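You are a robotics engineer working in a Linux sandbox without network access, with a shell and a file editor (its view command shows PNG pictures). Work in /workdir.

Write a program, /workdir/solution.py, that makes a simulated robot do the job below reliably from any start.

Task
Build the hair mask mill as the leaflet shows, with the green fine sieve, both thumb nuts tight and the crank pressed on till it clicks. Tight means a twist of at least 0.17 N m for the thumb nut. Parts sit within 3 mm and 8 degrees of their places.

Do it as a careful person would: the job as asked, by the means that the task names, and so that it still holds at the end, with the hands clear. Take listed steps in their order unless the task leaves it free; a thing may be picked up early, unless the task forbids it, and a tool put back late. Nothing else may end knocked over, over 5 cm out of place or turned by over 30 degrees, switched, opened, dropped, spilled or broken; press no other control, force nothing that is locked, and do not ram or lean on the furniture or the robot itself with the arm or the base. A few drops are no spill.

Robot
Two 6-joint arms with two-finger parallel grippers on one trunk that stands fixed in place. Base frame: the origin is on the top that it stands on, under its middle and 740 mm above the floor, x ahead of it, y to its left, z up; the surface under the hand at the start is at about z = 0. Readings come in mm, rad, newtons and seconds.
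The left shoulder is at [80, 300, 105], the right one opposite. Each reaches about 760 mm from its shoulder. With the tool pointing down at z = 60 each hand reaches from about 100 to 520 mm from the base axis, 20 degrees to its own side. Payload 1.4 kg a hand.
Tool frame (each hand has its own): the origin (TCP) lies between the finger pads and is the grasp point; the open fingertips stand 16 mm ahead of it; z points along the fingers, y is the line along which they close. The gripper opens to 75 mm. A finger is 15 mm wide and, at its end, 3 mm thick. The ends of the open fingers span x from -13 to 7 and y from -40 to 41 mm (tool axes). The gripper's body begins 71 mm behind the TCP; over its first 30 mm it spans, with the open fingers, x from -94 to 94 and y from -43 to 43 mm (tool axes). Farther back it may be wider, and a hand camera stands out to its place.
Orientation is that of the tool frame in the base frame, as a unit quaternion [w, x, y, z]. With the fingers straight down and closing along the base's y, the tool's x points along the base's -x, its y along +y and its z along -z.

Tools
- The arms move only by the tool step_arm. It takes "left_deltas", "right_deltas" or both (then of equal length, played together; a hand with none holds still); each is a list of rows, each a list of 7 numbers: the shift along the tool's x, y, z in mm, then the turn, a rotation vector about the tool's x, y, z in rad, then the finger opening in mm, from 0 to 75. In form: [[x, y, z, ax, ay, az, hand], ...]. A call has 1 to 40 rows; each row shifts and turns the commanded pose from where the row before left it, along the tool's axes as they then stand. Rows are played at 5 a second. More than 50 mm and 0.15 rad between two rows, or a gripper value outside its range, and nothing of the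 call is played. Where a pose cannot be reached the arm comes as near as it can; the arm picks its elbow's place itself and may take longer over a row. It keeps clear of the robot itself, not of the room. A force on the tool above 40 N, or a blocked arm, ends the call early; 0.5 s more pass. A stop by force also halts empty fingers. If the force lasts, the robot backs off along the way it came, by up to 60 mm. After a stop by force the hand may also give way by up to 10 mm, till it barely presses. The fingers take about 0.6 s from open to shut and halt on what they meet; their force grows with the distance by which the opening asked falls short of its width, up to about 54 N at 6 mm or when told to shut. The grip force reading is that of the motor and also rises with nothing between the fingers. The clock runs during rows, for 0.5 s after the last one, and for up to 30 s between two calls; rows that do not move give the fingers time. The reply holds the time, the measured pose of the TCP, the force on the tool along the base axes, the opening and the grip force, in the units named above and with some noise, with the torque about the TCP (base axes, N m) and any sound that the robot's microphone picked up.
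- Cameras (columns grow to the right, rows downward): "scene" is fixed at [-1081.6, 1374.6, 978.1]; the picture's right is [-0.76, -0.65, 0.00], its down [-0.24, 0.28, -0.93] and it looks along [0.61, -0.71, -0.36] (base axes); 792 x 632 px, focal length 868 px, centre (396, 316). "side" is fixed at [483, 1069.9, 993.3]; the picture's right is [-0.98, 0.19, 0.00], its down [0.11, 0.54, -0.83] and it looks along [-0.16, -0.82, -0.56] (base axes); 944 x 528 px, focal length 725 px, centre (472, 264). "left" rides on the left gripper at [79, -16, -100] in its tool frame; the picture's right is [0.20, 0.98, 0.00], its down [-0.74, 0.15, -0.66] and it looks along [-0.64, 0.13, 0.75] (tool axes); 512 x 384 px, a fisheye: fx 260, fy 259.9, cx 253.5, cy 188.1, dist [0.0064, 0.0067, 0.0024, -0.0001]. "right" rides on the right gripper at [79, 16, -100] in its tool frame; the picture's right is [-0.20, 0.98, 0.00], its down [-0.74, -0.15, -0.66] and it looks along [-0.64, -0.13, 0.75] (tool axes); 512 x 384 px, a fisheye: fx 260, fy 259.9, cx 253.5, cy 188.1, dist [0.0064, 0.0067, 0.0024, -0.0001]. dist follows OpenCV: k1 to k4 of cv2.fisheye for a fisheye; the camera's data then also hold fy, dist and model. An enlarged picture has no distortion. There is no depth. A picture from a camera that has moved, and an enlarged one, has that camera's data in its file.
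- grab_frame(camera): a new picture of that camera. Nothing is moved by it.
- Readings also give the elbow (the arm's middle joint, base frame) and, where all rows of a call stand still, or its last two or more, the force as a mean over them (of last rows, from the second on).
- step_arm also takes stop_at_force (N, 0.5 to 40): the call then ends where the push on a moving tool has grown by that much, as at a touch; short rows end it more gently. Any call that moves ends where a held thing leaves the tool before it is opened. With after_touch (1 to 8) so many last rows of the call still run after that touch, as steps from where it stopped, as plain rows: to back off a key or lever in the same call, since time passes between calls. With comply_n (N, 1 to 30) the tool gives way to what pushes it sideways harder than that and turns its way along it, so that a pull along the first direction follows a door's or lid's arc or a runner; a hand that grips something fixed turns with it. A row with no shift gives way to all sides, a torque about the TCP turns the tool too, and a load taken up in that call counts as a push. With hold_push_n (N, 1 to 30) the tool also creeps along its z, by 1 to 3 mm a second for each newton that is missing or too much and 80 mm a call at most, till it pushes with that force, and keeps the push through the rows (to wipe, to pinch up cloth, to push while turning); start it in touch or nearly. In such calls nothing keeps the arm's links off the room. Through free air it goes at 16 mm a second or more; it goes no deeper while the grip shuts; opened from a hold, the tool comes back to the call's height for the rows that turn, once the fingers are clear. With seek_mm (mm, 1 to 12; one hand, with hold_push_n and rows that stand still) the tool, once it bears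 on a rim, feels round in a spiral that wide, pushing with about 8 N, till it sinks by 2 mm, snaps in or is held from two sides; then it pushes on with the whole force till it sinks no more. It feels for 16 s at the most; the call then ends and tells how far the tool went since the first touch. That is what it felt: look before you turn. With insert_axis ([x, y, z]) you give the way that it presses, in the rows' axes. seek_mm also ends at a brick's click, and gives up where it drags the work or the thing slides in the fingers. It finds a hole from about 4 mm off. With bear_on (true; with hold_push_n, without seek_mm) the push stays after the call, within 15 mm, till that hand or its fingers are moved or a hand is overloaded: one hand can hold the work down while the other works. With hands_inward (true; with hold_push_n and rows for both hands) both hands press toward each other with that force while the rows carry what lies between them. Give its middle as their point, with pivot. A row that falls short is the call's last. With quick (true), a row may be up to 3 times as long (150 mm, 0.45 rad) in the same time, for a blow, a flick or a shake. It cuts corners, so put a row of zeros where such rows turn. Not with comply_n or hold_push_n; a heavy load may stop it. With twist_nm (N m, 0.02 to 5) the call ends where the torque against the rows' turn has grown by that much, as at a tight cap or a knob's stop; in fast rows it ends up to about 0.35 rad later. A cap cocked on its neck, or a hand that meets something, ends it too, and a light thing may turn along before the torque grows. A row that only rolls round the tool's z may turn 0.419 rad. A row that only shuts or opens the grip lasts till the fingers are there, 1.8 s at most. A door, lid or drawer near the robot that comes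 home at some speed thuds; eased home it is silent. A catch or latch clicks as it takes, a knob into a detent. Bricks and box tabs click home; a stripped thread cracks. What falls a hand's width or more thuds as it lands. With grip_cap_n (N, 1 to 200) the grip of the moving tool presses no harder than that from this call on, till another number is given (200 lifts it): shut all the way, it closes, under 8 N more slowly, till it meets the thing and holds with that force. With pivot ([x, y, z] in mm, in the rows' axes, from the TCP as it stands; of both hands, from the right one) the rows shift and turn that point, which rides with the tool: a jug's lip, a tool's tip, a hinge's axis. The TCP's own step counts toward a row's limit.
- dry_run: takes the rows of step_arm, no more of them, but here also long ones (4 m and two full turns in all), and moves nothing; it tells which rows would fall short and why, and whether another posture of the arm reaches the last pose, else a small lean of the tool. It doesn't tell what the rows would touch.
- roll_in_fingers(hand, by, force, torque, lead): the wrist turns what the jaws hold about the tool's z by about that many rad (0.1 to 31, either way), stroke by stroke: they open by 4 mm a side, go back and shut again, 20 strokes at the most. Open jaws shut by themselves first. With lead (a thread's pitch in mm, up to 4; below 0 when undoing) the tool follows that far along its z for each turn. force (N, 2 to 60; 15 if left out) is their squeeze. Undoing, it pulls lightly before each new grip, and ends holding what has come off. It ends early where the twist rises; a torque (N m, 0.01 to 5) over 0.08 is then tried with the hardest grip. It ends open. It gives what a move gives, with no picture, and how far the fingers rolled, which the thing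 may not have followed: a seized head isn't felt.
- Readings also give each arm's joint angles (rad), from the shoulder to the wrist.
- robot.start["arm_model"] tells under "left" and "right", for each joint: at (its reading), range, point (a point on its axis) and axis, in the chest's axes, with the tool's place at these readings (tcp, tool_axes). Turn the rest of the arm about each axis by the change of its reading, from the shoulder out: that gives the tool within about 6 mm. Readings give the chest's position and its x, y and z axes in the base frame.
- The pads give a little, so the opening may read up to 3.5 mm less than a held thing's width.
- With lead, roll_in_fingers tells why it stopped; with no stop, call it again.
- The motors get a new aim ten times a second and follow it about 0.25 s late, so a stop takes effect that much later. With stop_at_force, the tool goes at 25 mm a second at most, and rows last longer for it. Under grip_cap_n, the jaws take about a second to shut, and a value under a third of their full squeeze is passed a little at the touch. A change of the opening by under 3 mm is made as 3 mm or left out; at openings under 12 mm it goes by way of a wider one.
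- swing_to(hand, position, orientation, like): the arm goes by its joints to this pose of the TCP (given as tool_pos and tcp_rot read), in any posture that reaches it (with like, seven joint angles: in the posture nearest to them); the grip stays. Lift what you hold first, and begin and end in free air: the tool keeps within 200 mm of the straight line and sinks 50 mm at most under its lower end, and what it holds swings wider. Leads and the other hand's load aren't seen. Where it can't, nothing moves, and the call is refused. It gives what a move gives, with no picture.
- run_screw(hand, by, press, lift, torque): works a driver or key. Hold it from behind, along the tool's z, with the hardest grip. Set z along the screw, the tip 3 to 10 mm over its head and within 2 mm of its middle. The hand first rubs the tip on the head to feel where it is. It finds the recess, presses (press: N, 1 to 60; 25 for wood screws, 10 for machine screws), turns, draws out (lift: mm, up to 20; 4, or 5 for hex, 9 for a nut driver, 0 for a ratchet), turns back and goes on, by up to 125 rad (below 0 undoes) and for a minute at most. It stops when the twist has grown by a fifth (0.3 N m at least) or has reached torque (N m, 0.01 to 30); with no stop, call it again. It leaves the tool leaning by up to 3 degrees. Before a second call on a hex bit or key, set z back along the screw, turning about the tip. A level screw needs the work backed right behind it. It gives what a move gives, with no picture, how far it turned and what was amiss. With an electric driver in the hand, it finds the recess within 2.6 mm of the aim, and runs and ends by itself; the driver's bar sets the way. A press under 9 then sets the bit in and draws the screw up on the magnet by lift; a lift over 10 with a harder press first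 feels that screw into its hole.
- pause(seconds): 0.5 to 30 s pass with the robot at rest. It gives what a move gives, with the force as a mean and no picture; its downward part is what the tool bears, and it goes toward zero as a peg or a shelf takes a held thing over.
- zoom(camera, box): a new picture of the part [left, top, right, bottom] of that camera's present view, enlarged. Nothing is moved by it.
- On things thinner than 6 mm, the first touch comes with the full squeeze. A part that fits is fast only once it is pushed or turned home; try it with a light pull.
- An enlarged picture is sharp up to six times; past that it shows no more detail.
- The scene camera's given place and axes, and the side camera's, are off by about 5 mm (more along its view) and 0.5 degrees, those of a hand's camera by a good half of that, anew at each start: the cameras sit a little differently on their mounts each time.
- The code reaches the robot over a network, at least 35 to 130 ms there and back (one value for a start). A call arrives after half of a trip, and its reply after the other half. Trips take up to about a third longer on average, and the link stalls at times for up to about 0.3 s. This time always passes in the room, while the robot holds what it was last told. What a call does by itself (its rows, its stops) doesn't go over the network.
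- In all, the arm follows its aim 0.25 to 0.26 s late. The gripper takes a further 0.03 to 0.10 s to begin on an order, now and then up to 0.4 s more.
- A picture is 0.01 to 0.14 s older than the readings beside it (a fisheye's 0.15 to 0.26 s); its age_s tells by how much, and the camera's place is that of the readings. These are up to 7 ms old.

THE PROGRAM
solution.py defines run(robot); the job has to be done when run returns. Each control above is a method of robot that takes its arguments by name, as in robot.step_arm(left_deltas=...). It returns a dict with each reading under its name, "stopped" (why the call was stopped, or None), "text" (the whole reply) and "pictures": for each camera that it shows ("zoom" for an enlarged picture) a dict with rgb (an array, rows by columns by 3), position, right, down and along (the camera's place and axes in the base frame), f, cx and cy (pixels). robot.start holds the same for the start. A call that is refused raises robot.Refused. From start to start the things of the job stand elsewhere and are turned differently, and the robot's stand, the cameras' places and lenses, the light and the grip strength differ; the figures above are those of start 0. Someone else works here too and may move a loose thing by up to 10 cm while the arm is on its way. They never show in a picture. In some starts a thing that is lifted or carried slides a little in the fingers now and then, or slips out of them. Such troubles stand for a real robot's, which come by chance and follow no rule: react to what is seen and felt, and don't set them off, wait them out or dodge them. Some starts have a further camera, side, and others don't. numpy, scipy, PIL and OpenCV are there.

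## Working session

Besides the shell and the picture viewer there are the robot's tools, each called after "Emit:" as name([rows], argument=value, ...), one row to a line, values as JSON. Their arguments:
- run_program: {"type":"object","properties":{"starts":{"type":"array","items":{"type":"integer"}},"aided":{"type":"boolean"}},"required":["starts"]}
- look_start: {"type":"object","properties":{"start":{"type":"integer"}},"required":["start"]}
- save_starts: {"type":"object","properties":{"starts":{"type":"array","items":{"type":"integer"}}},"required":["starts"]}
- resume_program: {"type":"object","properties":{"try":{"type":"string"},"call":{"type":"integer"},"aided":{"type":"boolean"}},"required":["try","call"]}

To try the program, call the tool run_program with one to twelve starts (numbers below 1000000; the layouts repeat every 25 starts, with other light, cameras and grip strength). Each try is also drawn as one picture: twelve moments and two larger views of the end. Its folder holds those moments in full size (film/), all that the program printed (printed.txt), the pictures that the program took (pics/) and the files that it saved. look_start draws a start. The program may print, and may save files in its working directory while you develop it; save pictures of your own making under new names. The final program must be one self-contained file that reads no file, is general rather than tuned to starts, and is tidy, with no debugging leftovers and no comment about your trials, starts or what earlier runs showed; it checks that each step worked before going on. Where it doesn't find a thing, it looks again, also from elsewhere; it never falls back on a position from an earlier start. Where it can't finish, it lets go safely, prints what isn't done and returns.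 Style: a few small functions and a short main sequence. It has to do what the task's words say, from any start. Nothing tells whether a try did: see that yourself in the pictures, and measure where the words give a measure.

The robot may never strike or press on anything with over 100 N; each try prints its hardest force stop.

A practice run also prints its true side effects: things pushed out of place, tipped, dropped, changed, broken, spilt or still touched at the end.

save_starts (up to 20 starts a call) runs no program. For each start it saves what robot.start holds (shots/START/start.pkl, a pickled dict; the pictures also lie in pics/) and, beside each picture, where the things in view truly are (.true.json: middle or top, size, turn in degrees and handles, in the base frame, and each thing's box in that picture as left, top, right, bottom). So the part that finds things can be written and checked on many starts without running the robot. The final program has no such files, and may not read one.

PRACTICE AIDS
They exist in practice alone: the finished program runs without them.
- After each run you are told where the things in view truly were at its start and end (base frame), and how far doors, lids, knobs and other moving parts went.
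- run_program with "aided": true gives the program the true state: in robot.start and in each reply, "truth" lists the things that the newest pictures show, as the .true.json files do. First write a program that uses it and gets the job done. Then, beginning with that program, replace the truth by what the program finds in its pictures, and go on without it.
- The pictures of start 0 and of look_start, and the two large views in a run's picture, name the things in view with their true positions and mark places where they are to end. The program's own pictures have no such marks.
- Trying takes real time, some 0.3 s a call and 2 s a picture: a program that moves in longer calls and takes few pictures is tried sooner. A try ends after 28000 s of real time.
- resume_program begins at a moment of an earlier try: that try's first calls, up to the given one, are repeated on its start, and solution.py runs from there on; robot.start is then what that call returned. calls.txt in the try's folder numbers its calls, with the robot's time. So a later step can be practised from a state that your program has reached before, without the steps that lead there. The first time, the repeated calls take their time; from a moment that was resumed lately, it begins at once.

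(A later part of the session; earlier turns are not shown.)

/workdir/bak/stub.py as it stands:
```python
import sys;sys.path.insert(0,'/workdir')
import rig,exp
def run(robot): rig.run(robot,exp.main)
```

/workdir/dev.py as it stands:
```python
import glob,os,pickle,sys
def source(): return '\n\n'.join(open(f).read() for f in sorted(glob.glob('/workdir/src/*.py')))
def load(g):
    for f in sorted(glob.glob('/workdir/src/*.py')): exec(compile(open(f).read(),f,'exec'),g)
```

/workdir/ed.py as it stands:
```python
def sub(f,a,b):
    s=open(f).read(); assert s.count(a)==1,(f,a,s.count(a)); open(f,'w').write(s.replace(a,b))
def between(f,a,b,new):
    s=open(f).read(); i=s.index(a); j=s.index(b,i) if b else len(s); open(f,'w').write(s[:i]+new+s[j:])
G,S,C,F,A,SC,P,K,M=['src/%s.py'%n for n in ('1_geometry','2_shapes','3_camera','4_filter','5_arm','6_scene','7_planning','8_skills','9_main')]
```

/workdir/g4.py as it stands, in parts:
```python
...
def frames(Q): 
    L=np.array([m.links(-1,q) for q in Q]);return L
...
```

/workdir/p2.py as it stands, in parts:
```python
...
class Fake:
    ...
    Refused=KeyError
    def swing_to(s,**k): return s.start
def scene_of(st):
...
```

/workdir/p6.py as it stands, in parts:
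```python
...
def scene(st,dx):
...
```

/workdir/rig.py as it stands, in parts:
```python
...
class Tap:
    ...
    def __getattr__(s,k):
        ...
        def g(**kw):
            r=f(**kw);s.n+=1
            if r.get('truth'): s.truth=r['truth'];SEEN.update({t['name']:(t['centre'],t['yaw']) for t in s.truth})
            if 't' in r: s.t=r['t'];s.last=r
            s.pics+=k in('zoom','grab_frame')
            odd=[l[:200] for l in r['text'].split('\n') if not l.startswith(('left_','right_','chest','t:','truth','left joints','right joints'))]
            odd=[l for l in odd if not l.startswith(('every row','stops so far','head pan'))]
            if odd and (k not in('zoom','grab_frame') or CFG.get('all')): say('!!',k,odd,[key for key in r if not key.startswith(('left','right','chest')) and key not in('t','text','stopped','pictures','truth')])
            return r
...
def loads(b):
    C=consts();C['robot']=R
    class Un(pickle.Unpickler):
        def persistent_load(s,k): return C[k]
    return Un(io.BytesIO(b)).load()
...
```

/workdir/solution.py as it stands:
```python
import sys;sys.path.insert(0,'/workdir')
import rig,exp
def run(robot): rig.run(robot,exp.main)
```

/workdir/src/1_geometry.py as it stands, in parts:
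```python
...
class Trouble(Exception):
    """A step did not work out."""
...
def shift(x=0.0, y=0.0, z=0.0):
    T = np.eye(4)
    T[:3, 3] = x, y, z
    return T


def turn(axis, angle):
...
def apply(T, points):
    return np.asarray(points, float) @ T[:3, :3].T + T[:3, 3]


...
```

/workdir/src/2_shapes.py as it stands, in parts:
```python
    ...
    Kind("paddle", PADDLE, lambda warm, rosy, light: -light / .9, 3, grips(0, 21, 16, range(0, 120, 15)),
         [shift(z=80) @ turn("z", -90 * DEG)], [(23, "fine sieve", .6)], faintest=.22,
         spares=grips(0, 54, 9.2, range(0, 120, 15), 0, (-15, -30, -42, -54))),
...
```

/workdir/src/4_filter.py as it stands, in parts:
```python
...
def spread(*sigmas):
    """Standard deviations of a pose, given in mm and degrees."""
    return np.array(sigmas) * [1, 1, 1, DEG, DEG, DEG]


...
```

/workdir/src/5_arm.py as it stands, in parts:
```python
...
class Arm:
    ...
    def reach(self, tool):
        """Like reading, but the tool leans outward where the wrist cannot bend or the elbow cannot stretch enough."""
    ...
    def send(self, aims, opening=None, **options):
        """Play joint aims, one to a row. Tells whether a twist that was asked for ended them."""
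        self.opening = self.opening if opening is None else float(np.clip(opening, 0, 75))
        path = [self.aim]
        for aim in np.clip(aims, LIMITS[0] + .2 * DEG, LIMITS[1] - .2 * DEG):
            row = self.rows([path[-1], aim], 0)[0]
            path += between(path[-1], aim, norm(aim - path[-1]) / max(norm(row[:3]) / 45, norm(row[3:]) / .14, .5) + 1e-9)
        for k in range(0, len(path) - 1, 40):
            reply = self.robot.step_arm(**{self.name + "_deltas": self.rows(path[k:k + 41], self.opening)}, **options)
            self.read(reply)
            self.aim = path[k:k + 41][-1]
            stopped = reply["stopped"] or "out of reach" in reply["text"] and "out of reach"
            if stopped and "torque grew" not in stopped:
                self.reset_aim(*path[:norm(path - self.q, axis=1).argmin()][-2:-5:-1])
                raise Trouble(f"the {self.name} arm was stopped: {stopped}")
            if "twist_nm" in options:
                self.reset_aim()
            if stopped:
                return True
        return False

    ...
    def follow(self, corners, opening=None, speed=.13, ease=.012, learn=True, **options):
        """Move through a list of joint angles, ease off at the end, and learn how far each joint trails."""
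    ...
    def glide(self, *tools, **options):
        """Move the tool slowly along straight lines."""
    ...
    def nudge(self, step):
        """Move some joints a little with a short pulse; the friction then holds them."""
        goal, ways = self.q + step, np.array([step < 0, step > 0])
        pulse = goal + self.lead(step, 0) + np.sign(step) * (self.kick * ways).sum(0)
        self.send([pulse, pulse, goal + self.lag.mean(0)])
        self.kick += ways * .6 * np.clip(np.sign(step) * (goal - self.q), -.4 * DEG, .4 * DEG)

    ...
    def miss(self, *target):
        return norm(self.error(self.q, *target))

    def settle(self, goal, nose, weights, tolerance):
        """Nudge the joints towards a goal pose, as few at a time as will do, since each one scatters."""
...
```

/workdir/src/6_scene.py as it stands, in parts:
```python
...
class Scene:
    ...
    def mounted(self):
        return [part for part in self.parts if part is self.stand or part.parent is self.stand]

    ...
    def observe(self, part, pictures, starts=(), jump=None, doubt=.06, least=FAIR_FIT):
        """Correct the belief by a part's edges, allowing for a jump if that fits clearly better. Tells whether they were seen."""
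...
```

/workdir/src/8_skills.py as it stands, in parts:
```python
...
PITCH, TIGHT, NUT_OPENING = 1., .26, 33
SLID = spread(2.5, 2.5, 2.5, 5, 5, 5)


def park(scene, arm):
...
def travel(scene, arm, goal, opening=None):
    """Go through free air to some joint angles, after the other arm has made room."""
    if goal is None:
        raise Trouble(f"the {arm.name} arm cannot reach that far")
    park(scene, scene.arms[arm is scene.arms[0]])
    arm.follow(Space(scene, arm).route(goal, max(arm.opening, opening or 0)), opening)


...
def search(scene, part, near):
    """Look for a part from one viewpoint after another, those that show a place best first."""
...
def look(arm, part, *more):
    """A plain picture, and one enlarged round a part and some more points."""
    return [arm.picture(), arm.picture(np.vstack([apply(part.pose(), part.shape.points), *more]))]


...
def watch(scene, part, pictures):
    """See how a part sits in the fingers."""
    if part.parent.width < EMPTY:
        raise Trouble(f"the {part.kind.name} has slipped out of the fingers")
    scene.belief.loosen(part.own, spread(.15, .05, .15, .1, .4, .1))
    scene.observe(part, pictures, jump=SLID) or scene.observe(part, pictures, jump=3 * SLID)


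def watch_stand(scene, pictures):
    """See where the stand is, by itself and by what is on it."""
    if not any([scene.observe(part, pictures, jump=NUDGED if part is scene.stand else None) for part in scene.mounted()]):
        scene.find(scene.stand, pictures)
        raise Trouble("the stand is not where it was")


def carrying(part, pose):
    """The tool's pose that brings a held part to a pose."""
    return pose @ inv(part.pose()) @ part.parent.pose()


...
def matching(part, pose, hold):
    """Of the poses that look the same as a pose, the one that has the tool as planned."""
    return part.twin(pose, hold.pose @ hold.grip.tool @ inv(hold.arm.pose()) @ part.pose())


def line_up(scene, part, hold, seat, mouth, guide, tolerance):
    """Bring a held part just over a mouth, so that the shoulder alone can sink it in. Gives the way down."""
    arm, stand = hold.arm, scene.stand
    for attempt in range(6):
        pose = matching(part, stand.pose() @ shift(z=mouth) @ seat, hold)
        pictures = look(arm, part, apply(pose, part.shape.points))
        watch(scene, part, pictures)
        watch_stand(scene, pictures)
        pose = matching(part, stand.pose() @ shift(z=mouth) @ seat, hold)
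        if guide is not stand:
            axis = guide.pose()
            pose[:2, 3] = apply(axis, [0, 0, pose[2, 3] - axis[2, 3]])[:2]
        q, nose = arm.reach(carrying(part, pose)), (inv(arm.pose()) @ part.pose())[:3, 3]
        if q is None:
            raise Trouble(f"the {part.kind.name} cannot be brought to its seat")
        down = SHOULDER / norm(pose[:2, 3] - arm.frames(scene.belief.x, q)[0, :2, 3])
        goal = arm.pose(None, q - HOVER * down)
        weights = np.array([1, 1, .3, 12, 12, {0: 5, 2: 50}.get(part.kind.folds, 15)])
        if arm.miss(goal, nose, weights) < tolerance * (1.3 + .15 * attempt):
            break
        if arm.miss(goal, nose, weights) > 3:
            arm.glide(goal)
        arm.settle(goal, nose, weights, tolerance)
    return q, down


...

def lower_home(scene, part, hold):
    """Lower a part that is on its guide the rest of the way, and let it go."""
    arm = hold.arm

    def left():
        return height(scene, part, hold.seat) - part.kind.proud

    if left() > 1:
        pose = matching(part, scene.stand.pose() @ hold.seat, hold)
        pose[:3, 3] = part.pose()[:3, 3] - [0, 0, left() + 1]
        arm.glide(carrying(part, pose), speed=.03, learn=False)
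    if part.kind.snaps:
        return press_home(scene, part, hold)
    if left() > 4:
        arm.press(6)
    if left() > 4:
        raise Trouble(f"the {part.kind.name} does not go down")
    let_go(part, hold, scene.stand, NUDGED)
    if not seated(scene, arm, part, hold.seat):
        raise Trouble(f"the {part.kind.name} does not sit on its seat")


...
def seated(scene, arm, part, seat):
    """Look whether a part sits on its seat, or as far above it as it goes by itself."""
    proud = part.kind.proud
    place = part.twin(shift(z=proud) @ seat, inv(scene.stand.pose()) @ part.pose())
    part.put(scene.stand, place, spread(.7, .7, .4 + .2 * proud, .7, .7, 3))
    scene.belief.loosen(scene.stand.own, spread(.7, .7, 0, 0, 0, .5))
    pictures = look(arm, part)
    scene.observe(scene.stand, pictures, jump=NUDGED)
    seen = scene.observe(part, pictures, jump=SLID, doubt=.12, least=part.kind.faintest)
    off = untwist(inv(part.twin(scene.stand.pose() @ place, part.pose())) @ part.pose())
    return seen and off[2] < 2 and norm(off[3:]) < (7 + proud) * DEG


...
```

View /workdir/pics/a.png

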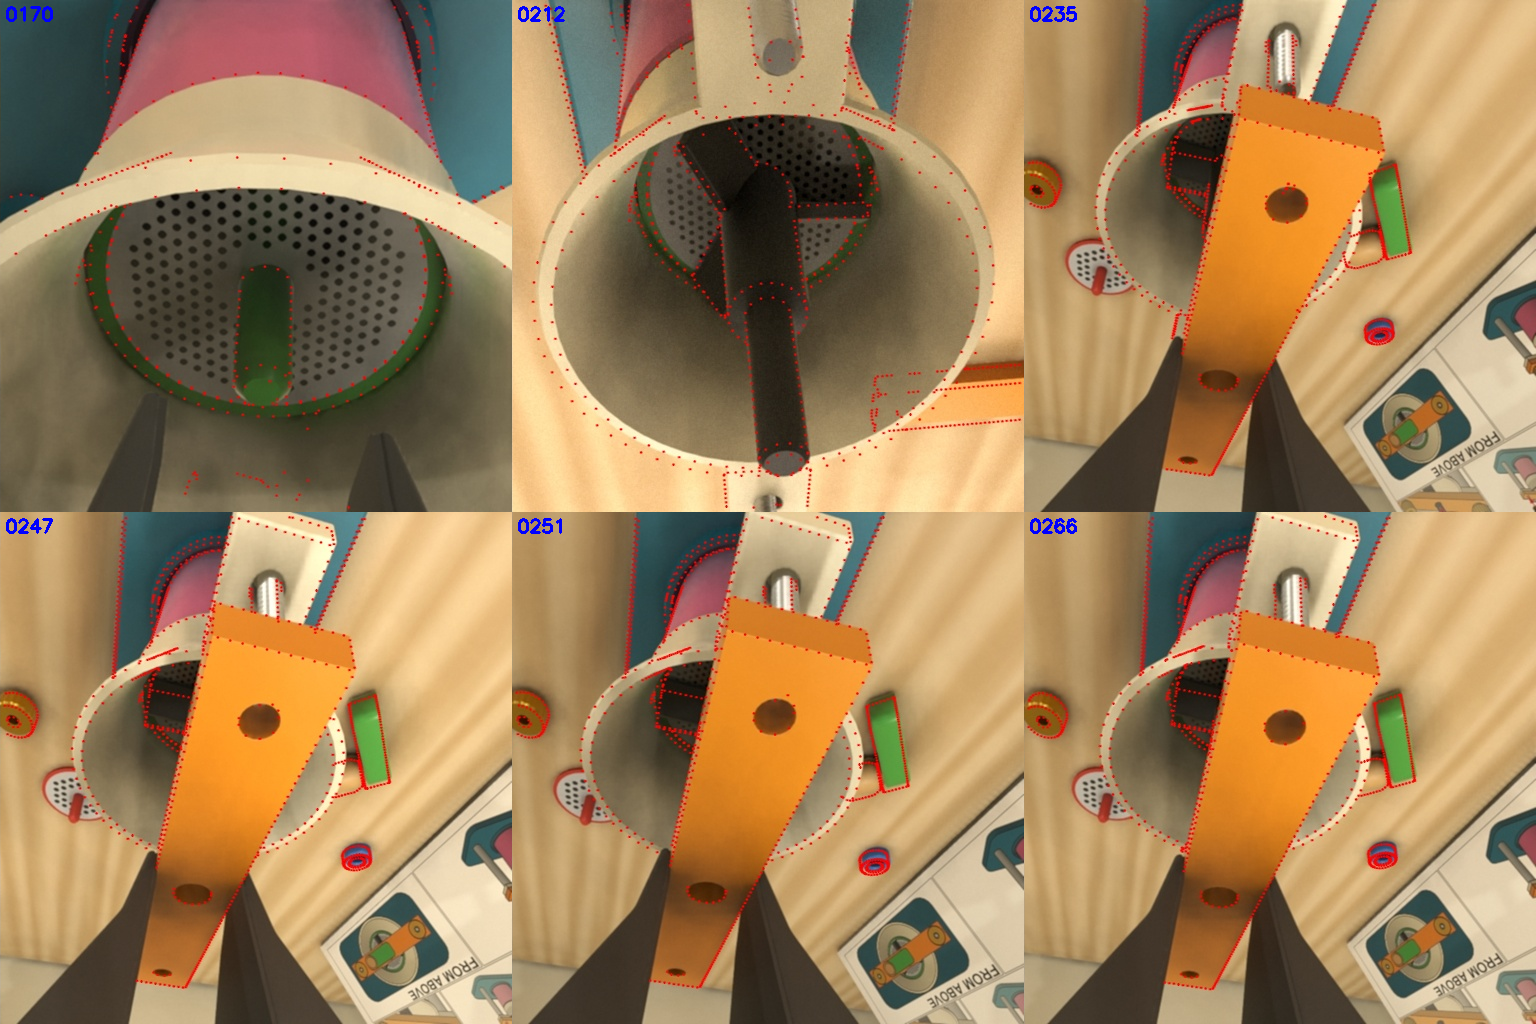

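```bash
cd /workdir; awk '$1>=404 && $1<=520' runs/030_start115/log.txt | grep -E "plan|rel|settle|THREAD|PICK|SET|TROUBLE" | cut -c1-150; echo;  awk '$1>=355' runs/030_start119/log.txt | grep -E "plan|rel|settle|THREAD|PICK|SET|TROUBLE" | cut -c1-190
```

```text
 404   rel thumb nut [ 0.1 -0.3  6.9 -0.1 -0.   0. ] true [331.0, 108.0, 143.0] y138.0 t0
 404  plan thumb nut left z[ 0.3  -0.16 -0.94] y[ 0.48  0.88 -0.  ] at [416. 140.  -0.] c0.2 -> left z[ 0.34  0.01 -0.94] y[-0.02  1.    0.  ] at [323
 406  PICK thumb nut true [426.0, 137.0, 7.0] y154.0 t0
 414   settle 1.24 -> 1.24 in 0
 424   THREAD thumb nut true [332.0, -12.0, 147.0] y-176.0 t0
 442    settle 1.87 -> 0.83 in 16
 460    settle 0.94 -> 0.68 in 16
 462    rel thumb nut [ 0.6  0.5 14.4  1.  -0.6  0. ] true [331.0, -11.0, 152.0] y-179.0 t1
 465    rel thumb nut [ 0.3 -0.1  5.6  2.2 -0.8 -0. ] true [331.0, -12.0, 143.0] y-179.0 t0
 465   rel thumb nut [ 0.3 -0.1  5.6  2.2 -0.8 -0. ] true [331.0, -12.0, 143.0] y-179.0 t0
 465   rel thumb nut [ 0.3 -0.1  5.6  2.2 -0.8 -0. ] true [331.0, -12.0, 143.0] y-179.0 t0
 465   rel thumb nut [ 0.3 -0.1  5.6  2.2 -0.8 -0. ] true [331.0, -12.0, 143.0] y-179.0 t0
 470   rel thumb nut [ 0.  -0.2  5.8  0.1 -0.1  0. ] true [331.0, -12.0, 143.0] y-179.0 t0
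 470  plan spacer ring right z[ 0.64  0.03 -0.77] y[-0.04  1.    0.  ] at [ 478. -104.   -0.] c1.0 -> right z[ 0.64  0.01 -0.76] y[-0.01  1.    0.  ] 
 474  PICK spacer ring true [485.0, -107.0, 5.0] y-95.0 t0
 482   settle 1.24 -> 1.24 in 0
 492   THREAD spacer ring true [329.0, 51.0, 158.0] y-98.0 t1
 509    settle 2.95 -> 0.61 in 15
 511    rel spacer ring [ 0.3  1.  26.5 -0.6 -0.8 -0. ] true [330.0, 49.0, 161.0] y-99.0 t0
 514    rel spacer ring [ 1.8  1.3 12.7 -1.1  1.  -0. ] true [331.0, 50.0, 147.0] y-99.0 t1
 514   rel spacer ring [ 1.8  1.3 12.7 -1.1  1.  -0. ] true [331.0, 50.0, 147.0] y-99.0 t1
 514   rel spacer ring [ 1.8  1.3 12.7 -1.1  1.  -0. ] true [331.0, 50.0, 147.0] y-99.0 t1
 515   rel spacer ring [ 1.1  1.4  0.9 -0.4  0.5 -0. ] true [330.0, 51.0, 135.0] y-98.0 t1
 515   rel spacer ring [ 1.1  1.4  0.9 -0.4  0.5 -0. ] true [330.0, 51.0, 135.0] y-98.0 t1
 520   rel spacer ring [ 1.2  1.4 -0.1 -0.2 -0.   0. ] true [330.0, 50.0, 135.0] y-98.0 t0
 520  plan crank right z[ 0.34  0.27 -0.9 ] y[-0.62  0.78  0.  ] at [422.  18.  10.] c0.0 -> right z[ 0.    0.72 -0.69] y[ 1. -0. -0.] at [ 416. -140.

 356   rel spacer ring [-0.   0.2  0.1 -0.1 -0.2  0. ] true [331.0, -102.0, 135.0] y92.0 t0
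 356  plan crank left z[ 0.18 -0.62 -0.77] y[ 0.96  0.28 -0.  ] at [481. -10.  10.] c1.0 -> left z[ 0.64  0.   -0.77] y[0. 1. 0.] at [389.  92.  10.] c1.0 0.2s
 360  PICK crank true [484.0, -42.0, 10.0] y-73.0 t90
 373   settle 2.17 -> 1.07 in 5
 378  SET_DOWN crank true [481.0, -41.0, 19.0] y-72.0 t89
 386  plan crank right z[-0.01  0.67 -0.74] y[-1.   -0.01  0.  ] at [391.  92.  10.] c0.1 -> right z[-0.25  0.43 -0.87] y[ 0.87  0.5  -0.  ] at [412.  86.   3.] c0.3 0.2s
 390  PICK crank true [427.0, 66.0, 10.0] y0.0 t90
 398   settle 1.23 -> 1.23 in 0
 403  SET_DOWN crank true [426.0, 67.0, 21.0] y-2.0 t89
 412  plan crank right z[ 0.3   0.17 -0.94] y[-0.5   0.87  0.  ] at [410.  88.   0.] c0.5 -> right z[-0.01  0.34 -0.94] y[-1.   -0.02  0.  ] at [316. -96. 139.] c1.4 0.1s
 414  PICK crank true [413.0, 68.0, 19.0] y-148.0 t0
 428   settle 1.69 -> 0.98 in 6
 438   THREAD crank true [331.0, -121.0, 181.0] y-90.0 t2
 444    settle 1.79 -> 0.65 in 4
 446    rel crank [ 0.2 -0.5 18.  -0.4  0.1 -1.2] true [330.0, -121.0, 177.0] y-91.0 t1
 449    rel crank [-1.2  1.2  3.2 -2.6 -1.3 -1.1] true [333.0, -119.0, 163.0] y-91.0 t2
 449   rel crank [-1.2  1.2  3.2 -2.6 -1.3 -1.1] true [333.0, -119.0, 163.0] y-91.0 t2
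 449   rel crank [-1.2  1.2  3.2 -2.6 -1.3 -1.1] true [333.0, -119.0, 163.0] y-91.0 t2
 458    rel crank [ 0.1  1.2 -0.5 -0.6 -0.5 -1.8] true [332.0, -120.0, 159.0] y-91.0 t0
```

```bash
cd /workdir; ./r - <<'EOF'
import json,numpy as np
np.set_printoptions(precision=2,suppress=True,linewidth=200)
N=[json.loads(l) for l in open('runs/030_start115/nudges.txt')]
import re
n=0
for l in open('runs/030_start115/log.txt'):
    g=re.search(r'settle .* in (\d+)',l)
    if g:
        k=int(g[1])
        if k>=15:
            print(l.strip())
            for r in N[n:n+k]: print(r[0][0],np.array(r[1]),np.array(r[2]),(np.array(r[3])*np.array([np.array(r[1])<0,np.array(r[1])>0])).sum(0))
            print(np.array(r[4]))
        n+=k
EOF
```

```text
442    settle 1.87 -> 0.83 in 16
l [-0.   -0.35 -0.   -0.29 -0.   -0.35] [-0.02 -0.   -0.01 -0.21  0.09 -0.22] [0.   0.82 0.   0.15 0.   0.37]
l [-0.   -0.36 -0.   -0.   -0.   -0.27] [ 0.03  0.02 -0.02  0.02 -0.05 -0.2 ] [0.   1.03 0.   0.   0.   0.45]
l [-0.   -0.37 -0.   -0.   -0.   -0.  ] [-0.01 -0.03  0.01 -0.02 -0.   -0.  ] [0.   1.26 0.   0.   0.   0.  ]
l [-0.   -0.35 -0.   -0.   -0.   -0.  ] [ 0.01 -0.03 -0.04 -0.04 -0.01  0.  ] [0.   1.47 0.   0.   0.   0.  ]
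l [-0.   -0.27 -0.   -0.   -0.   -0.  ] [ 0.12 -0.42 -0.03  0.14 -0.03  0.01] [0.   1.65 0.   0.   0.   0.  ]
l [-0.   -0.   -0.   -0.   -0.    1.07] [-0.04  0.06  0.02 -0.03 -0.14  0.95] [0.   0.   0.   0.   0.   0.37]
l [-0.   -0.   -0.   -0.   -0.    0.66] [ 0.03  0.01 -0.01  0.01 -0.05  0.65] [0.   0.   0.   0.   0.   0.44]
l [-0.   -0.74 -0.   -0.   -0.29  0.29] [ 0.03 -1.97  0.1  -0.12 -0.21  0.4 ] [0.   1.56 0.   0.   0.47 0.45]
l [-0.    1.15 -0.   -0.   -0.2   0.4 ] [ 0.02  1.78  0.04  0.04 -0.23  0.1 ] [0.   0.87 0.   0.   0.52 0.39]
l [-0.   -0.56 -0.   -0.   -0.   -0.  ] [ 0.17 -0.83  0.06 -0.1  -0.01 -0.  ] [0.   1.32 0.   0.   0.   0.  ]
l [-0.    0.21 -0.   -0.   -0.35  0.31] [ 0.1   0.89 -0.1   0.04 -0.58  0.73] [0.   0.63 0.   0.   0.51 0.57]
l [-0.   -0.58 -0.   -0.   -0.   -0.  ] [-0.2  -0.66 -0.03  0.01  0.07 -0.05] [0.   1.16 0.   0.   0.   0.  ]
l [-0.   -0.   -0.   -0.    0.31  0.21] [ 0.01 -0.01 -0.02  0.    0.19  0.07] [0.   0.   0.   0.   0.15 0.33]
l [-0.    0.15 -0.   -0.   -0.    0.5 ] [-0.04  0.59  0.02 -0.    0.04  0.75] [0.   0.39 0.   0.   0.   0.41]
l [-0.  -0.4 -0.  -0.  -0.  -0. ] [ 0.21 -0.57 -0.01 -0.02 -0.12  0.07] [0.   1.11 0.   0.   0.   0.  ]
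l [-0.    0.13 -0.   -0.   -0.22 -0.21] [ 0.06  0.01  0.   -0.03 -0.22 -0.34] [0.   0.15 0.   0.   0.36 0.49]
[[-0.54 -1.38 -1.61 -0.86 -0.34 -0.97]
 [ 0.14  0.98  0.9   0.96  1.01  0.58]]
460    settle 0.94 -> 0.68 in 16
l [-0.   -0.   -0.   -0.   -0.   -0.13] [-0.07  0.03 -0.07  0.04  0.02 -0.06] [0.   0.   0.   0.   0.   0.41]
l [-0.  -0.  -0.  -0.  -0.   0.3] [-0.14  0.01 -0.04  0.02 -0.01  0.19] [0.   0.   0.   0.   0.   0.26]
l [-0.    0.14 -0.   -0.    0.24  0.38] [-0.01  0.17  0.    0.01  0.08  0.48] [0.   0.22 0.   0.   0.22 0.32]
l [-0.   -0.   -0.   -0.    0.18 -0.  ] [ 0.08 -0.03  0.01  0.01  0.36  0.02] [0.   0.   0.   0.   0.32 0.  ]
l [-0.   -0.   -0.   -0.   -0.3  -0.26] [ 0.01 -0.   -0.03 -0.02 -0.12 -0.61] [0.   0.   0.   0.   0.36 0.46]
l [-0.   -0.   -0.   -0.   -0.23  0.47] [-0.08  0.02 -0.04  0.02 -0.25  0.34] [0.   0.   0.   0.   0.48 0.26]
l [-0.   -0.   -0.   -0.   -0.    0.64] [-0.07 -0.01 -0.01 -0.01  0.04  0.61] [0.   0.   0.   0.   0.   0.33]
l [-0.   -0.   -0.   -0.    0.32 -0.63] [ 0.04  0.04 -0.03 -0.03  0.38 -0.71] [0.   0.   0.   0.   0.21 0.24]
l [-0.   -0.   -0.   -0.   -0.17  0.29] [-0.07  0.   -0.02  0.03 -0.26  0.27] [0.   0.   0.   0.   0.47 0.35]
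l [-0.   -0.   -0.   -0.    0.23 -0.  ] [ 0.03 -0.01 -0.04  0.02  0.06 -0.04] [0.   0.   0.   0.   0.17 0.  ]
l [-0.   -0.   -0.   -0.   -0.    0.36] [-0.08  0.01 -0.28  0.16  0.03  0.03] [0.   0.   0.   0.   0.   0.37]
l [-0.    0.22 -0.   -0.   -0.    1.  ] [ 0.01 -0.01 -0.26  0.12 -0.03  0.88] [0.   0.21 0.   0.   0.   0.57]
l [-0.    0.38 -0.   -0.   -0.    0.65] [-0.03  1.04 -0.55  0.3  -0.03  0.55] [0.   0.35 0.   0.   0.   0.64]
l [-0.   -0.3  -0.   -0.   -0.    1.01] [ 0.02 -1.11 -0.02  0.01 -0.01  0.98] [0.   1.01 0.   0.   0.   0.7 ]
l [-0.    0.73  0.2  -0.   -0.   -0.35] [ 0.01  0.79  0.01  0.1  -0.03 -0.15] [0.   0.11 0.09 0.   0.   0.2 ]
l [-0.   -0.   -0.   -0.   -0.   -0.07] [-0.02 -0.04  0.04 -0.01  0.13 -0.43] [0.   0.   0.   0.   0.   0.32]
[[-0.54 -1.38 -1.61 -0.86 -0.34 -0.97]
 [ 0.14  0.98  0.9   0.96  1.01  0.58]]
509    settle 2.95 -> 0.61 in 15
l [-0.   -0.   -0.   -0.   -0.    0.02] [ 0.01  0.   -0.01 -0.02 -0.02  0.32] [0.   0.   0.   0.   0.   0.72]
l [-0.   -0.   -0.   -0.   -0.   -0.18] [ 0.   -0.   -0.01  0.01  0.01 -0.29] [0.  0.  0.  0.  0.  0.1]
l [-0.   -0.    0.16 -0.   -0.   -0.39] [-0.04 -0.02  0.84  0.01 -0.02 -0.34] [0.   0.   0.2  0.   0.   0.04]
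l [-0.   -0.   -0.71 -0.   -0.    0.16] [ 0.07 -0.   -1.49  0.03 -0.07  0.07] [ 0.    0.   -0.09  0.    0.    0.54]
l [-0.   -0.    0.78 -0.   -0.   -0.15] [-0.12  0.04  0.72  0.02  0.08 -0.31] [ 0.    0.   -0.04  0.    0.    0.07]
l [-0.   -0.   -0.   -0.    0.19  0.15] [ 0.01  0.03 -0.1   0.06  0.25  0.23] [0.   0.   0.   0.   0.28 0.59]
l [-0.   -0.   -0.   -0.   -0.   -0.13] [-0.01 -0.04  0.04 -0.04  0.03 -0.26] [ 0.    0.    0.    0.    0.   -0.02]
r [-0.   -0.31 -0.   -0.   -0.66 -0.98] [ 0.06 -0.87  0.13 -0.11 -0.35 -0.96] [0.   0.94 0.   0.   0.04 0.31]
r [-0.    0.5  -0.   -0.   -0.26 -0.23] [ 0.18  0.41 -0.03 -0.   -0.06 -0.26] [0.   0.63 0.   0.   0.23 0.32]
r [-0.    0.17 -0.   -0.   -0.52 -0.28] [-0.04  0.59  0.03 -0.01 -0.08 -0.28] [0.   0.68 0.   0.   0.35 0.3 ]
r [-0.   -0.42 -0.   -0.   -0.27 -0.  ] [ 0.1  -0.78 -0.04  0.01 -0.45  0.11] [0.   0.7  0.   0.   0.59 0.  ]
r [-0.    0.38 -0.   -0.   -0.   -0.16] [ 0.05  0.79  0.03  0.02  0.05 -0.02] [0.   0.44 0.   0.   0.   0.3 ]
r [-0.   -0.38 -0.   -0.   -0.   -0.22] [-0.02 -0.68  0.01 -0.   -0.01 -0.25] [0.   0.49 0.   0.   0.   0.38]
r [-0.    0.28 -0.   -0.   -0.    0.23] [-0.08  0.52 -0.07  0.04  0.01  0.42] [0.  0.2 0.  0.  0.  0.1]
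r [-0.   -0.23 -0.   -0.    0.21 -0.18] [-0.01 -0.04 -0.01 -0.02  0.11 -0.07] [0.   0.31 0.   0.   0.09 0.36]
[[-0.46 -1.27 -1.45 -0.93 -0.57 -0.72]
 [ 0.03  1.32  0.65  0.96  0.74  0.46]]
```

```bash
cd /workdir; cat > /tmp/e.py <<'EOF'
from ed import *
sub(S,'turn("z", -90 * DEG)], [(23','turn("z", -87.5 * DEG)], [(23')
sub(K,'''SLID = spread(2.5, 2.5, 2.5, 5, 5, 5)
''','''SLID = spread(2.5, 2.5, 2.5, 5, 5, 5)
PROBES = [(0, 0), (0, 0), (1.7, 0), (-1.7, 0), (0, 1.7), (0, -1.7)]
''')
between(K,'def line_up(','def lower_home(','''def line_up(scene, part, hold, mouth, guide, tolerance, probe):
    """Bring a held part just over a mouth, so that the shoulder alone can sink it in. Gives that way down."""
    arm, stand = hold.arm, scene.stand
    for attempt in range(6):
        pictures = look(arm, part, apply(over_seat(scene, part, hold, mouth), part.shape.points))
        watch(scene, part, pictures)
        watch_stand(scene, pictures)
        pose = over_seat(scene, part, hold, mouth)
        if guide is not stand:
            axis = guide.pose()
            pose[:2, 3] = apply(axis, [0, 0, pose[2, 3] - axis[2, 3]])[:2]
        q, nose = arm.reach(carrying(part, shift(*probe) @ pose)), (inv(arm.pose()) @ part.pose())[:3, 3]
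        if q is None:
            raise Trouble(f"the {part.kind.name} cannot be brought to its seat")
        down = SHOULDER / norm(pose[:2, 3] - arm.frames(scene.belief.x, q)[0, :2, 3])
        goal = arm.pose(None, q - HOVER * down)
        weights = np.array([1, 1, .3, 12, 12, {0: 5, 2: 50}.get(part.kind.folds, 15)])
        if arm.miss(goal, nose, weights) < tolerance * (1.3 + .15 * attempt):
            break
        if arm.miss(goal, nose, weights) > 3:
            arm.glide(goal)
        arm.settle(goal, nose, weights, tolerance)
    return down


def over_seat(scene, part, hold, rise):
    """A held part's pose at a height over its seat."""
    return matching(part, scene.stand.pose() @ shift(z=rise) @ hold.seat, hold)


def height(scene, part, seat):
    """How far a part is above its seat."""
    return (inv(scene.stand.pose() @ seat) @ part.pose())[2, 3]


def thread(scene, part, hold, mouth, guide, tolerance):
    """Lower a held part through a mouth; where it catches on the rim, lift it and try anew, then a little aside."""
    arm, depth = hold.arm, min(mouth - part.kind.proud + 1, 8)
    for probe in PROBES:
        down = line_up(scene, part, hold, mouth, guide, tolerance, probe)
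        goal = arm.q + down * (height(scene, part, hold.seat) - mouth + depth)
        arm.follow([goal], speed=.02, learn=False)
        if (goal - arm.q) @ SHOULDER > .3 * DEG:
            arm.nudge((goal - arm.q) * SHOULDER)
        pictures = look(arm, part)
        watch(scene, part, pictures)
        watch_stand(scene, pictures)
        if height(scene, part, hold.seat) < mouth - 2.5:
            return
        arm.follow([arm.q - down * (HOVER + 2)], learn=False)
    raise Trouble(f"the {part.kind.name} does not go on")


def fit_on(scene, part, hold):
    """Bring a held part over the stand and in through its mouths."""
    arm, entry = hold.arm, max(part.kind.mouths[0][0], 125 - hold.seat[2, 3]) + 15
    travel(scene, arm, arm.reach(carrying(part, over_seat(scene, part, hold, entry))))
    pictures = look(arm, part, apply(scene.stand.pose(), box((-POST_X, POST_X), [0], [STUD_TOP])))
    watch(scene, part, pictures)
    watch_stand(scene, pictures)
    for mouth, name, tolerance in part.kind.mouths:
        arm.glide(carrying(part, over_seat(scene, part, hold, mouth + HOVER + 2)))
        thread(scene, part, hold, mouth, next(other for other in scene.parts if other.kind.name == name), tolerance)


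''')
sub(K,'''pose = matching(part, scene.stand.pose() @ hold.seat, hold)
        pose[:3, 3]''','''pose = over_seat(scene, part, hold, 0)
        pose[:3, 3]''')
sub(K,'spread(.7, .7, .4 + .2 * proud, .7, .7, 3)','spread(1.1, 1.1, .3 + .2 * proud, .6, .6, 3)')
sub(K,'''    scene.observe(scene.stand, pictures, jump=NUDGED)
    seen =''','''    for other in scene.mounted():
        if other is not part:
            scene.observe(other, pictures, jump=NUDGED if other is scene.stand else None)
    seen =''')
EOF
./r /tmp/e.py; cat > build.py <<'EOF'
import dev,sys,shutil
if sys.argv[1]=='final': open('/workdir/solution.py','w').write(dev.source())
else: shutil.copy('/workdir/bak/stub.py','/workdir/solution.py')
EOF
./r build.py final; python3 -m pyflakes solution.py 2>&1 | head -3; ./r -c "import solution"; wc solution.py; cp solution.py bak/sol_a.py
```

```text
python3.13: No module named pyflakes
 1637 10293 79318 solution.py
```

Emit:
run_program(starts=[201,216])

```text
start 201: the program ran to its end; ended at 812 s after 536 calls; force stops 0; side effects: none; picture: runs/031_start201/film.png
truly, at the start (base frame, mm): catch cup middle [136.0, -164.0, 29.0], turned -172.0 degrees; mill hopper middle [411.0, -319.0, 23.0], turned 153.0 degrees; fine sieve middle [380.0, -202.0, 13.0], turned 85.0 degrees; mill paddle middle [147.0, -426.0, 36.0], turned 162.0 degrees; bridge bar middle [205.0, 150.0, 5.0], turned -160.0 degrees; spacer ring middle [227.0, -294.0, 5.0], turned -87.0 degrees; thumb nut middle [344.0, 241.0, 7.0], turned 167.0 degrees; thumb nut middle [219.0, 41.0, 7.0], turned 9.0 degrees; crank middle [414.0, 173.0, 10.0], turned -119.0 degrees; thumb screw middle [396.0, 298.0, 16.0], turned -90.0 degrees; yellow comb row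 middle [411.0, 361.0, 21.0], turned -90.0 degrees; red comb row middle [411.0, 397.0, 21.0], turned -90.0 degrees; blue comb row middle [411.0, 433.0, 21.0], turned -90.0 degrees; brush back middle [291.0, 412.0, 16.0], turned -90.0 degrees; green comb row middle [411.0, 469.0, 21.0], turned -90.0 degrees; coarse sieve middle [266.0, -152.0, 13.0], turned -90.0 degrees
truly, at the end (base frame, mm): catch cup middle [331.0, -2.0, 43.0], turned -151.0 degrees; mill hopper middle [332.0, -2.0, 97.0], turned -91.0 degrees; fine sieve middle [331.0, -2.0, 90.0], turned 107.0 degrees; mill paddle middle [328.0, -2.0, 116.0], turned -90.0 degrees; bridge bar middle [332.0, -3.0, 125.0], turned -91.0 degrees; thumb nut middle [344.0, 241.0, 7.0], turned 167.0 degrees; thumb nut middle [330.0, -63.0, 137.0], turned -47.0 degrees; crank middle [414.0, 173.0, 10.0], turned -119.0 degrees; brush back middle [291.0, 412.0, 16.0], turned -90.0 degrees; thumb screw middle [396.0, 298.0, 16.0], turned -90.0 degrees; yellow comb row middle [411.0, 361.0, 21.0], turned -90.0 degrees; red comb row middle [411.0, 397.0, 21.0], turned -90.0 degrees; coarse sieve middle [266.0, -152.0, 13.0], turned -90.0 degrees; blue comb row middle [411.0, 433.0, 21.0], turned -90.0 degrees; green comb row middle [411.0, 469.0, 21.0], turned -90.0 degrees
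Trying again: the thumb nut does not run down.
Trying again: the fingers missed the thumb nut.
Stopped: the right arm was stopped: stopped in row 20 (right hand): the held thing left the tool; the commanded pose is now the measured one.
Not done: thumb nut, thumb nut, spacer ring, crank.

start 216: the program ran to its end; ended at 1162 s after 803 calls; force stops 0; side effects: none; picture: runs/031_start216/film.png
truly, at the start (base frame, mm): catch cup middle [441.0, 61.0, 29.0], turned -57.0 degrees; mill hopper middle [310.0, -305.0, 23.0], turned -3.0 degrees; fine sieve middle [355.0, -195.0, 13.0], turned -92.0 degrees; mill paddle middle [495.0, -441.0, 36.0], turned -118.0 degrees; bridge bar middle [171.0, 28.0, 5.0], turned -68.0 degrees; spacer ring middle [192.0, -238.0, 5.0], turned -31.0 degrees; thumb nut middle [496.0, -27.0, 7.0], turned 130.0 degrees; thumb nut middle [448.0, -33.0, 7.0], turned 157.0 degrees; crank middle [206.0, 162.0, 10.0], turned -70.0 degrees; yellow comb row middle [411.0, 311.0, 21.0], turned -90.0 degrees; thumb screw middle [396.0, 248.0, 16.0], turned -90.0 degrees; red comb row middle [411.0, 347.0, 21.0], turned -90.0 degrees; blue comb row middle [411.0, 383.0, 21.0], turned -90.0 degrees; green comb row middle [411.0, 419.0, 21.0], turned -90.0 degrees; brush back middle [291.0, 362.0, 16.0], turned -90.0 degrees; coarse sieve middle [266.0, -202.0, 13.0], turned -90.0 degrees
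truly, at the end (base frame, mm): catch cup middle [333.0, -52.0, 43.0], turned -80.0 degrees; mill hopper middle [333.0, -52.0, 97.0], turned 90.0 degrees; fine sieve middle [333.0, -52.0, 90.0], turned -67.0 degrees; mill paddle middle [330.0, -51.0, 116.0], turned -89.0 degrees; bridge bar middle [333.0, -51.0, 125.0], turned -90.0 degrees; spacer ring middle [333.0, -52.0, 134.0], turned 71.0 degrees; thumb nut middle [332.0, 8.0, 137.0], turned 132.0 degrees; thumb nut middle [333.0, -112.0, 137.0], turned 167.0 degrees; crank middle [333.0, -69.0, 159.0], turned -90.0 degrees; brush back middle [291.0, 362.0, 16.0], turned -90.0 degrees; coarse sieve middle [266.0, -202.0, 13.0], turned -90.0 degrees; thumb screw middle [396.0, 248.0, 16.0], turned -90.0 degrees; yellow comb row middle [411.0, 311.0, 21.0], turned -90.0 degrees; red comb row middle [411.0, 347.0, 21.0], turned -90.0 degrees; blue comb row middle [411.0, 383.0, 21.0], turned -90.0 degrees; green comb row middle [411.0, 419.0, 21.0], turned -90.0 degrees
The mill is built.
```

```bash
cd /workdir; d=runs/031_start201; ls $d; awk '{print $1,$2,$4}' $d/calls.txt | sed -n '270,540p' | sed 's/step_arm/S/; s/grab_frame/G/; s/zoom/Z/; s/swing_to/W/; s/dry_run/D/' | awk '{printf "%s%s", $3, ($3=="Z"? "("$1","$2") ":"")}'; echo; ls $d/pics | grep zoom.png | tail -32 | tr '\n' ' '
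```

```text
calls.txt
film
film.png
pics
printed.txt
solution.py
SGZ(272,346.1) SSSSSSSSSSSSSSSGZ(289,364.8) SGZ(292,366.8) SSSGZ(297,371.4) DSGZ(301,376.9) SSSSWSSSGZ(311,396.8) SSSWSSSGZ(320,413.7) SSSWSSSGZ(329,430.5) SSSWSSSGZ(338,448.2) SSSWSSSGZ(347,464.8) SSSWSSSGZ(356,480.7) SSSWSSSGZ(365,498.1) SSSWSSSGZ(374,514.6) SSSWSSSGZ(383,532.1) SSSWSSSGZ(392,548.5) SSSWSSSGZ(401,566.4) SSSWSSSGZ(410,583.1) SSSWSSSGZ(419,600.2) SSSWSSSGZ(428,615.5) SSSWSSSGZ(437,631.2) SSSWSSSGZ(446,646.7) SSSWSSSGZ(455,662.4) SSSWSSSGZ(464,681.3) SSSWSSSGZ(473,699.5) SSSWSSSGZ(482,718.5) SSSWSSSGZ(491,735.6) SSSWSSSGZ(500,755.4) SSSWSSSGZ(509,775.0) SSSDSGZ(516,781.2) SSSSSSDSGZ(526,791.8) SSSSWSSSDS
297_zoom.png 301_zoom.png 304_zoom.png 322_zoom.png 325_zoom.png 331_zoom.png 335_zoom.png 346_zoom.png 356_zoom.png 365_zoom.png 375_zoom.png 385_zoom.png 394_zoom.png 404_zoom.png 413_zoom.png 423_zoom.png 433_zoom.png 442_zoom.png 452_zoom.png 461_zoom.png 471_zoom.png 480_zoom.png 490_zoom.png 499_zoom.png 509_zoom.png 518_zoom.png 528_zoom.png 537_zoom.png 547_zoom.png 556_zoom.png 563_zoom.png 574_zoom.png 
```

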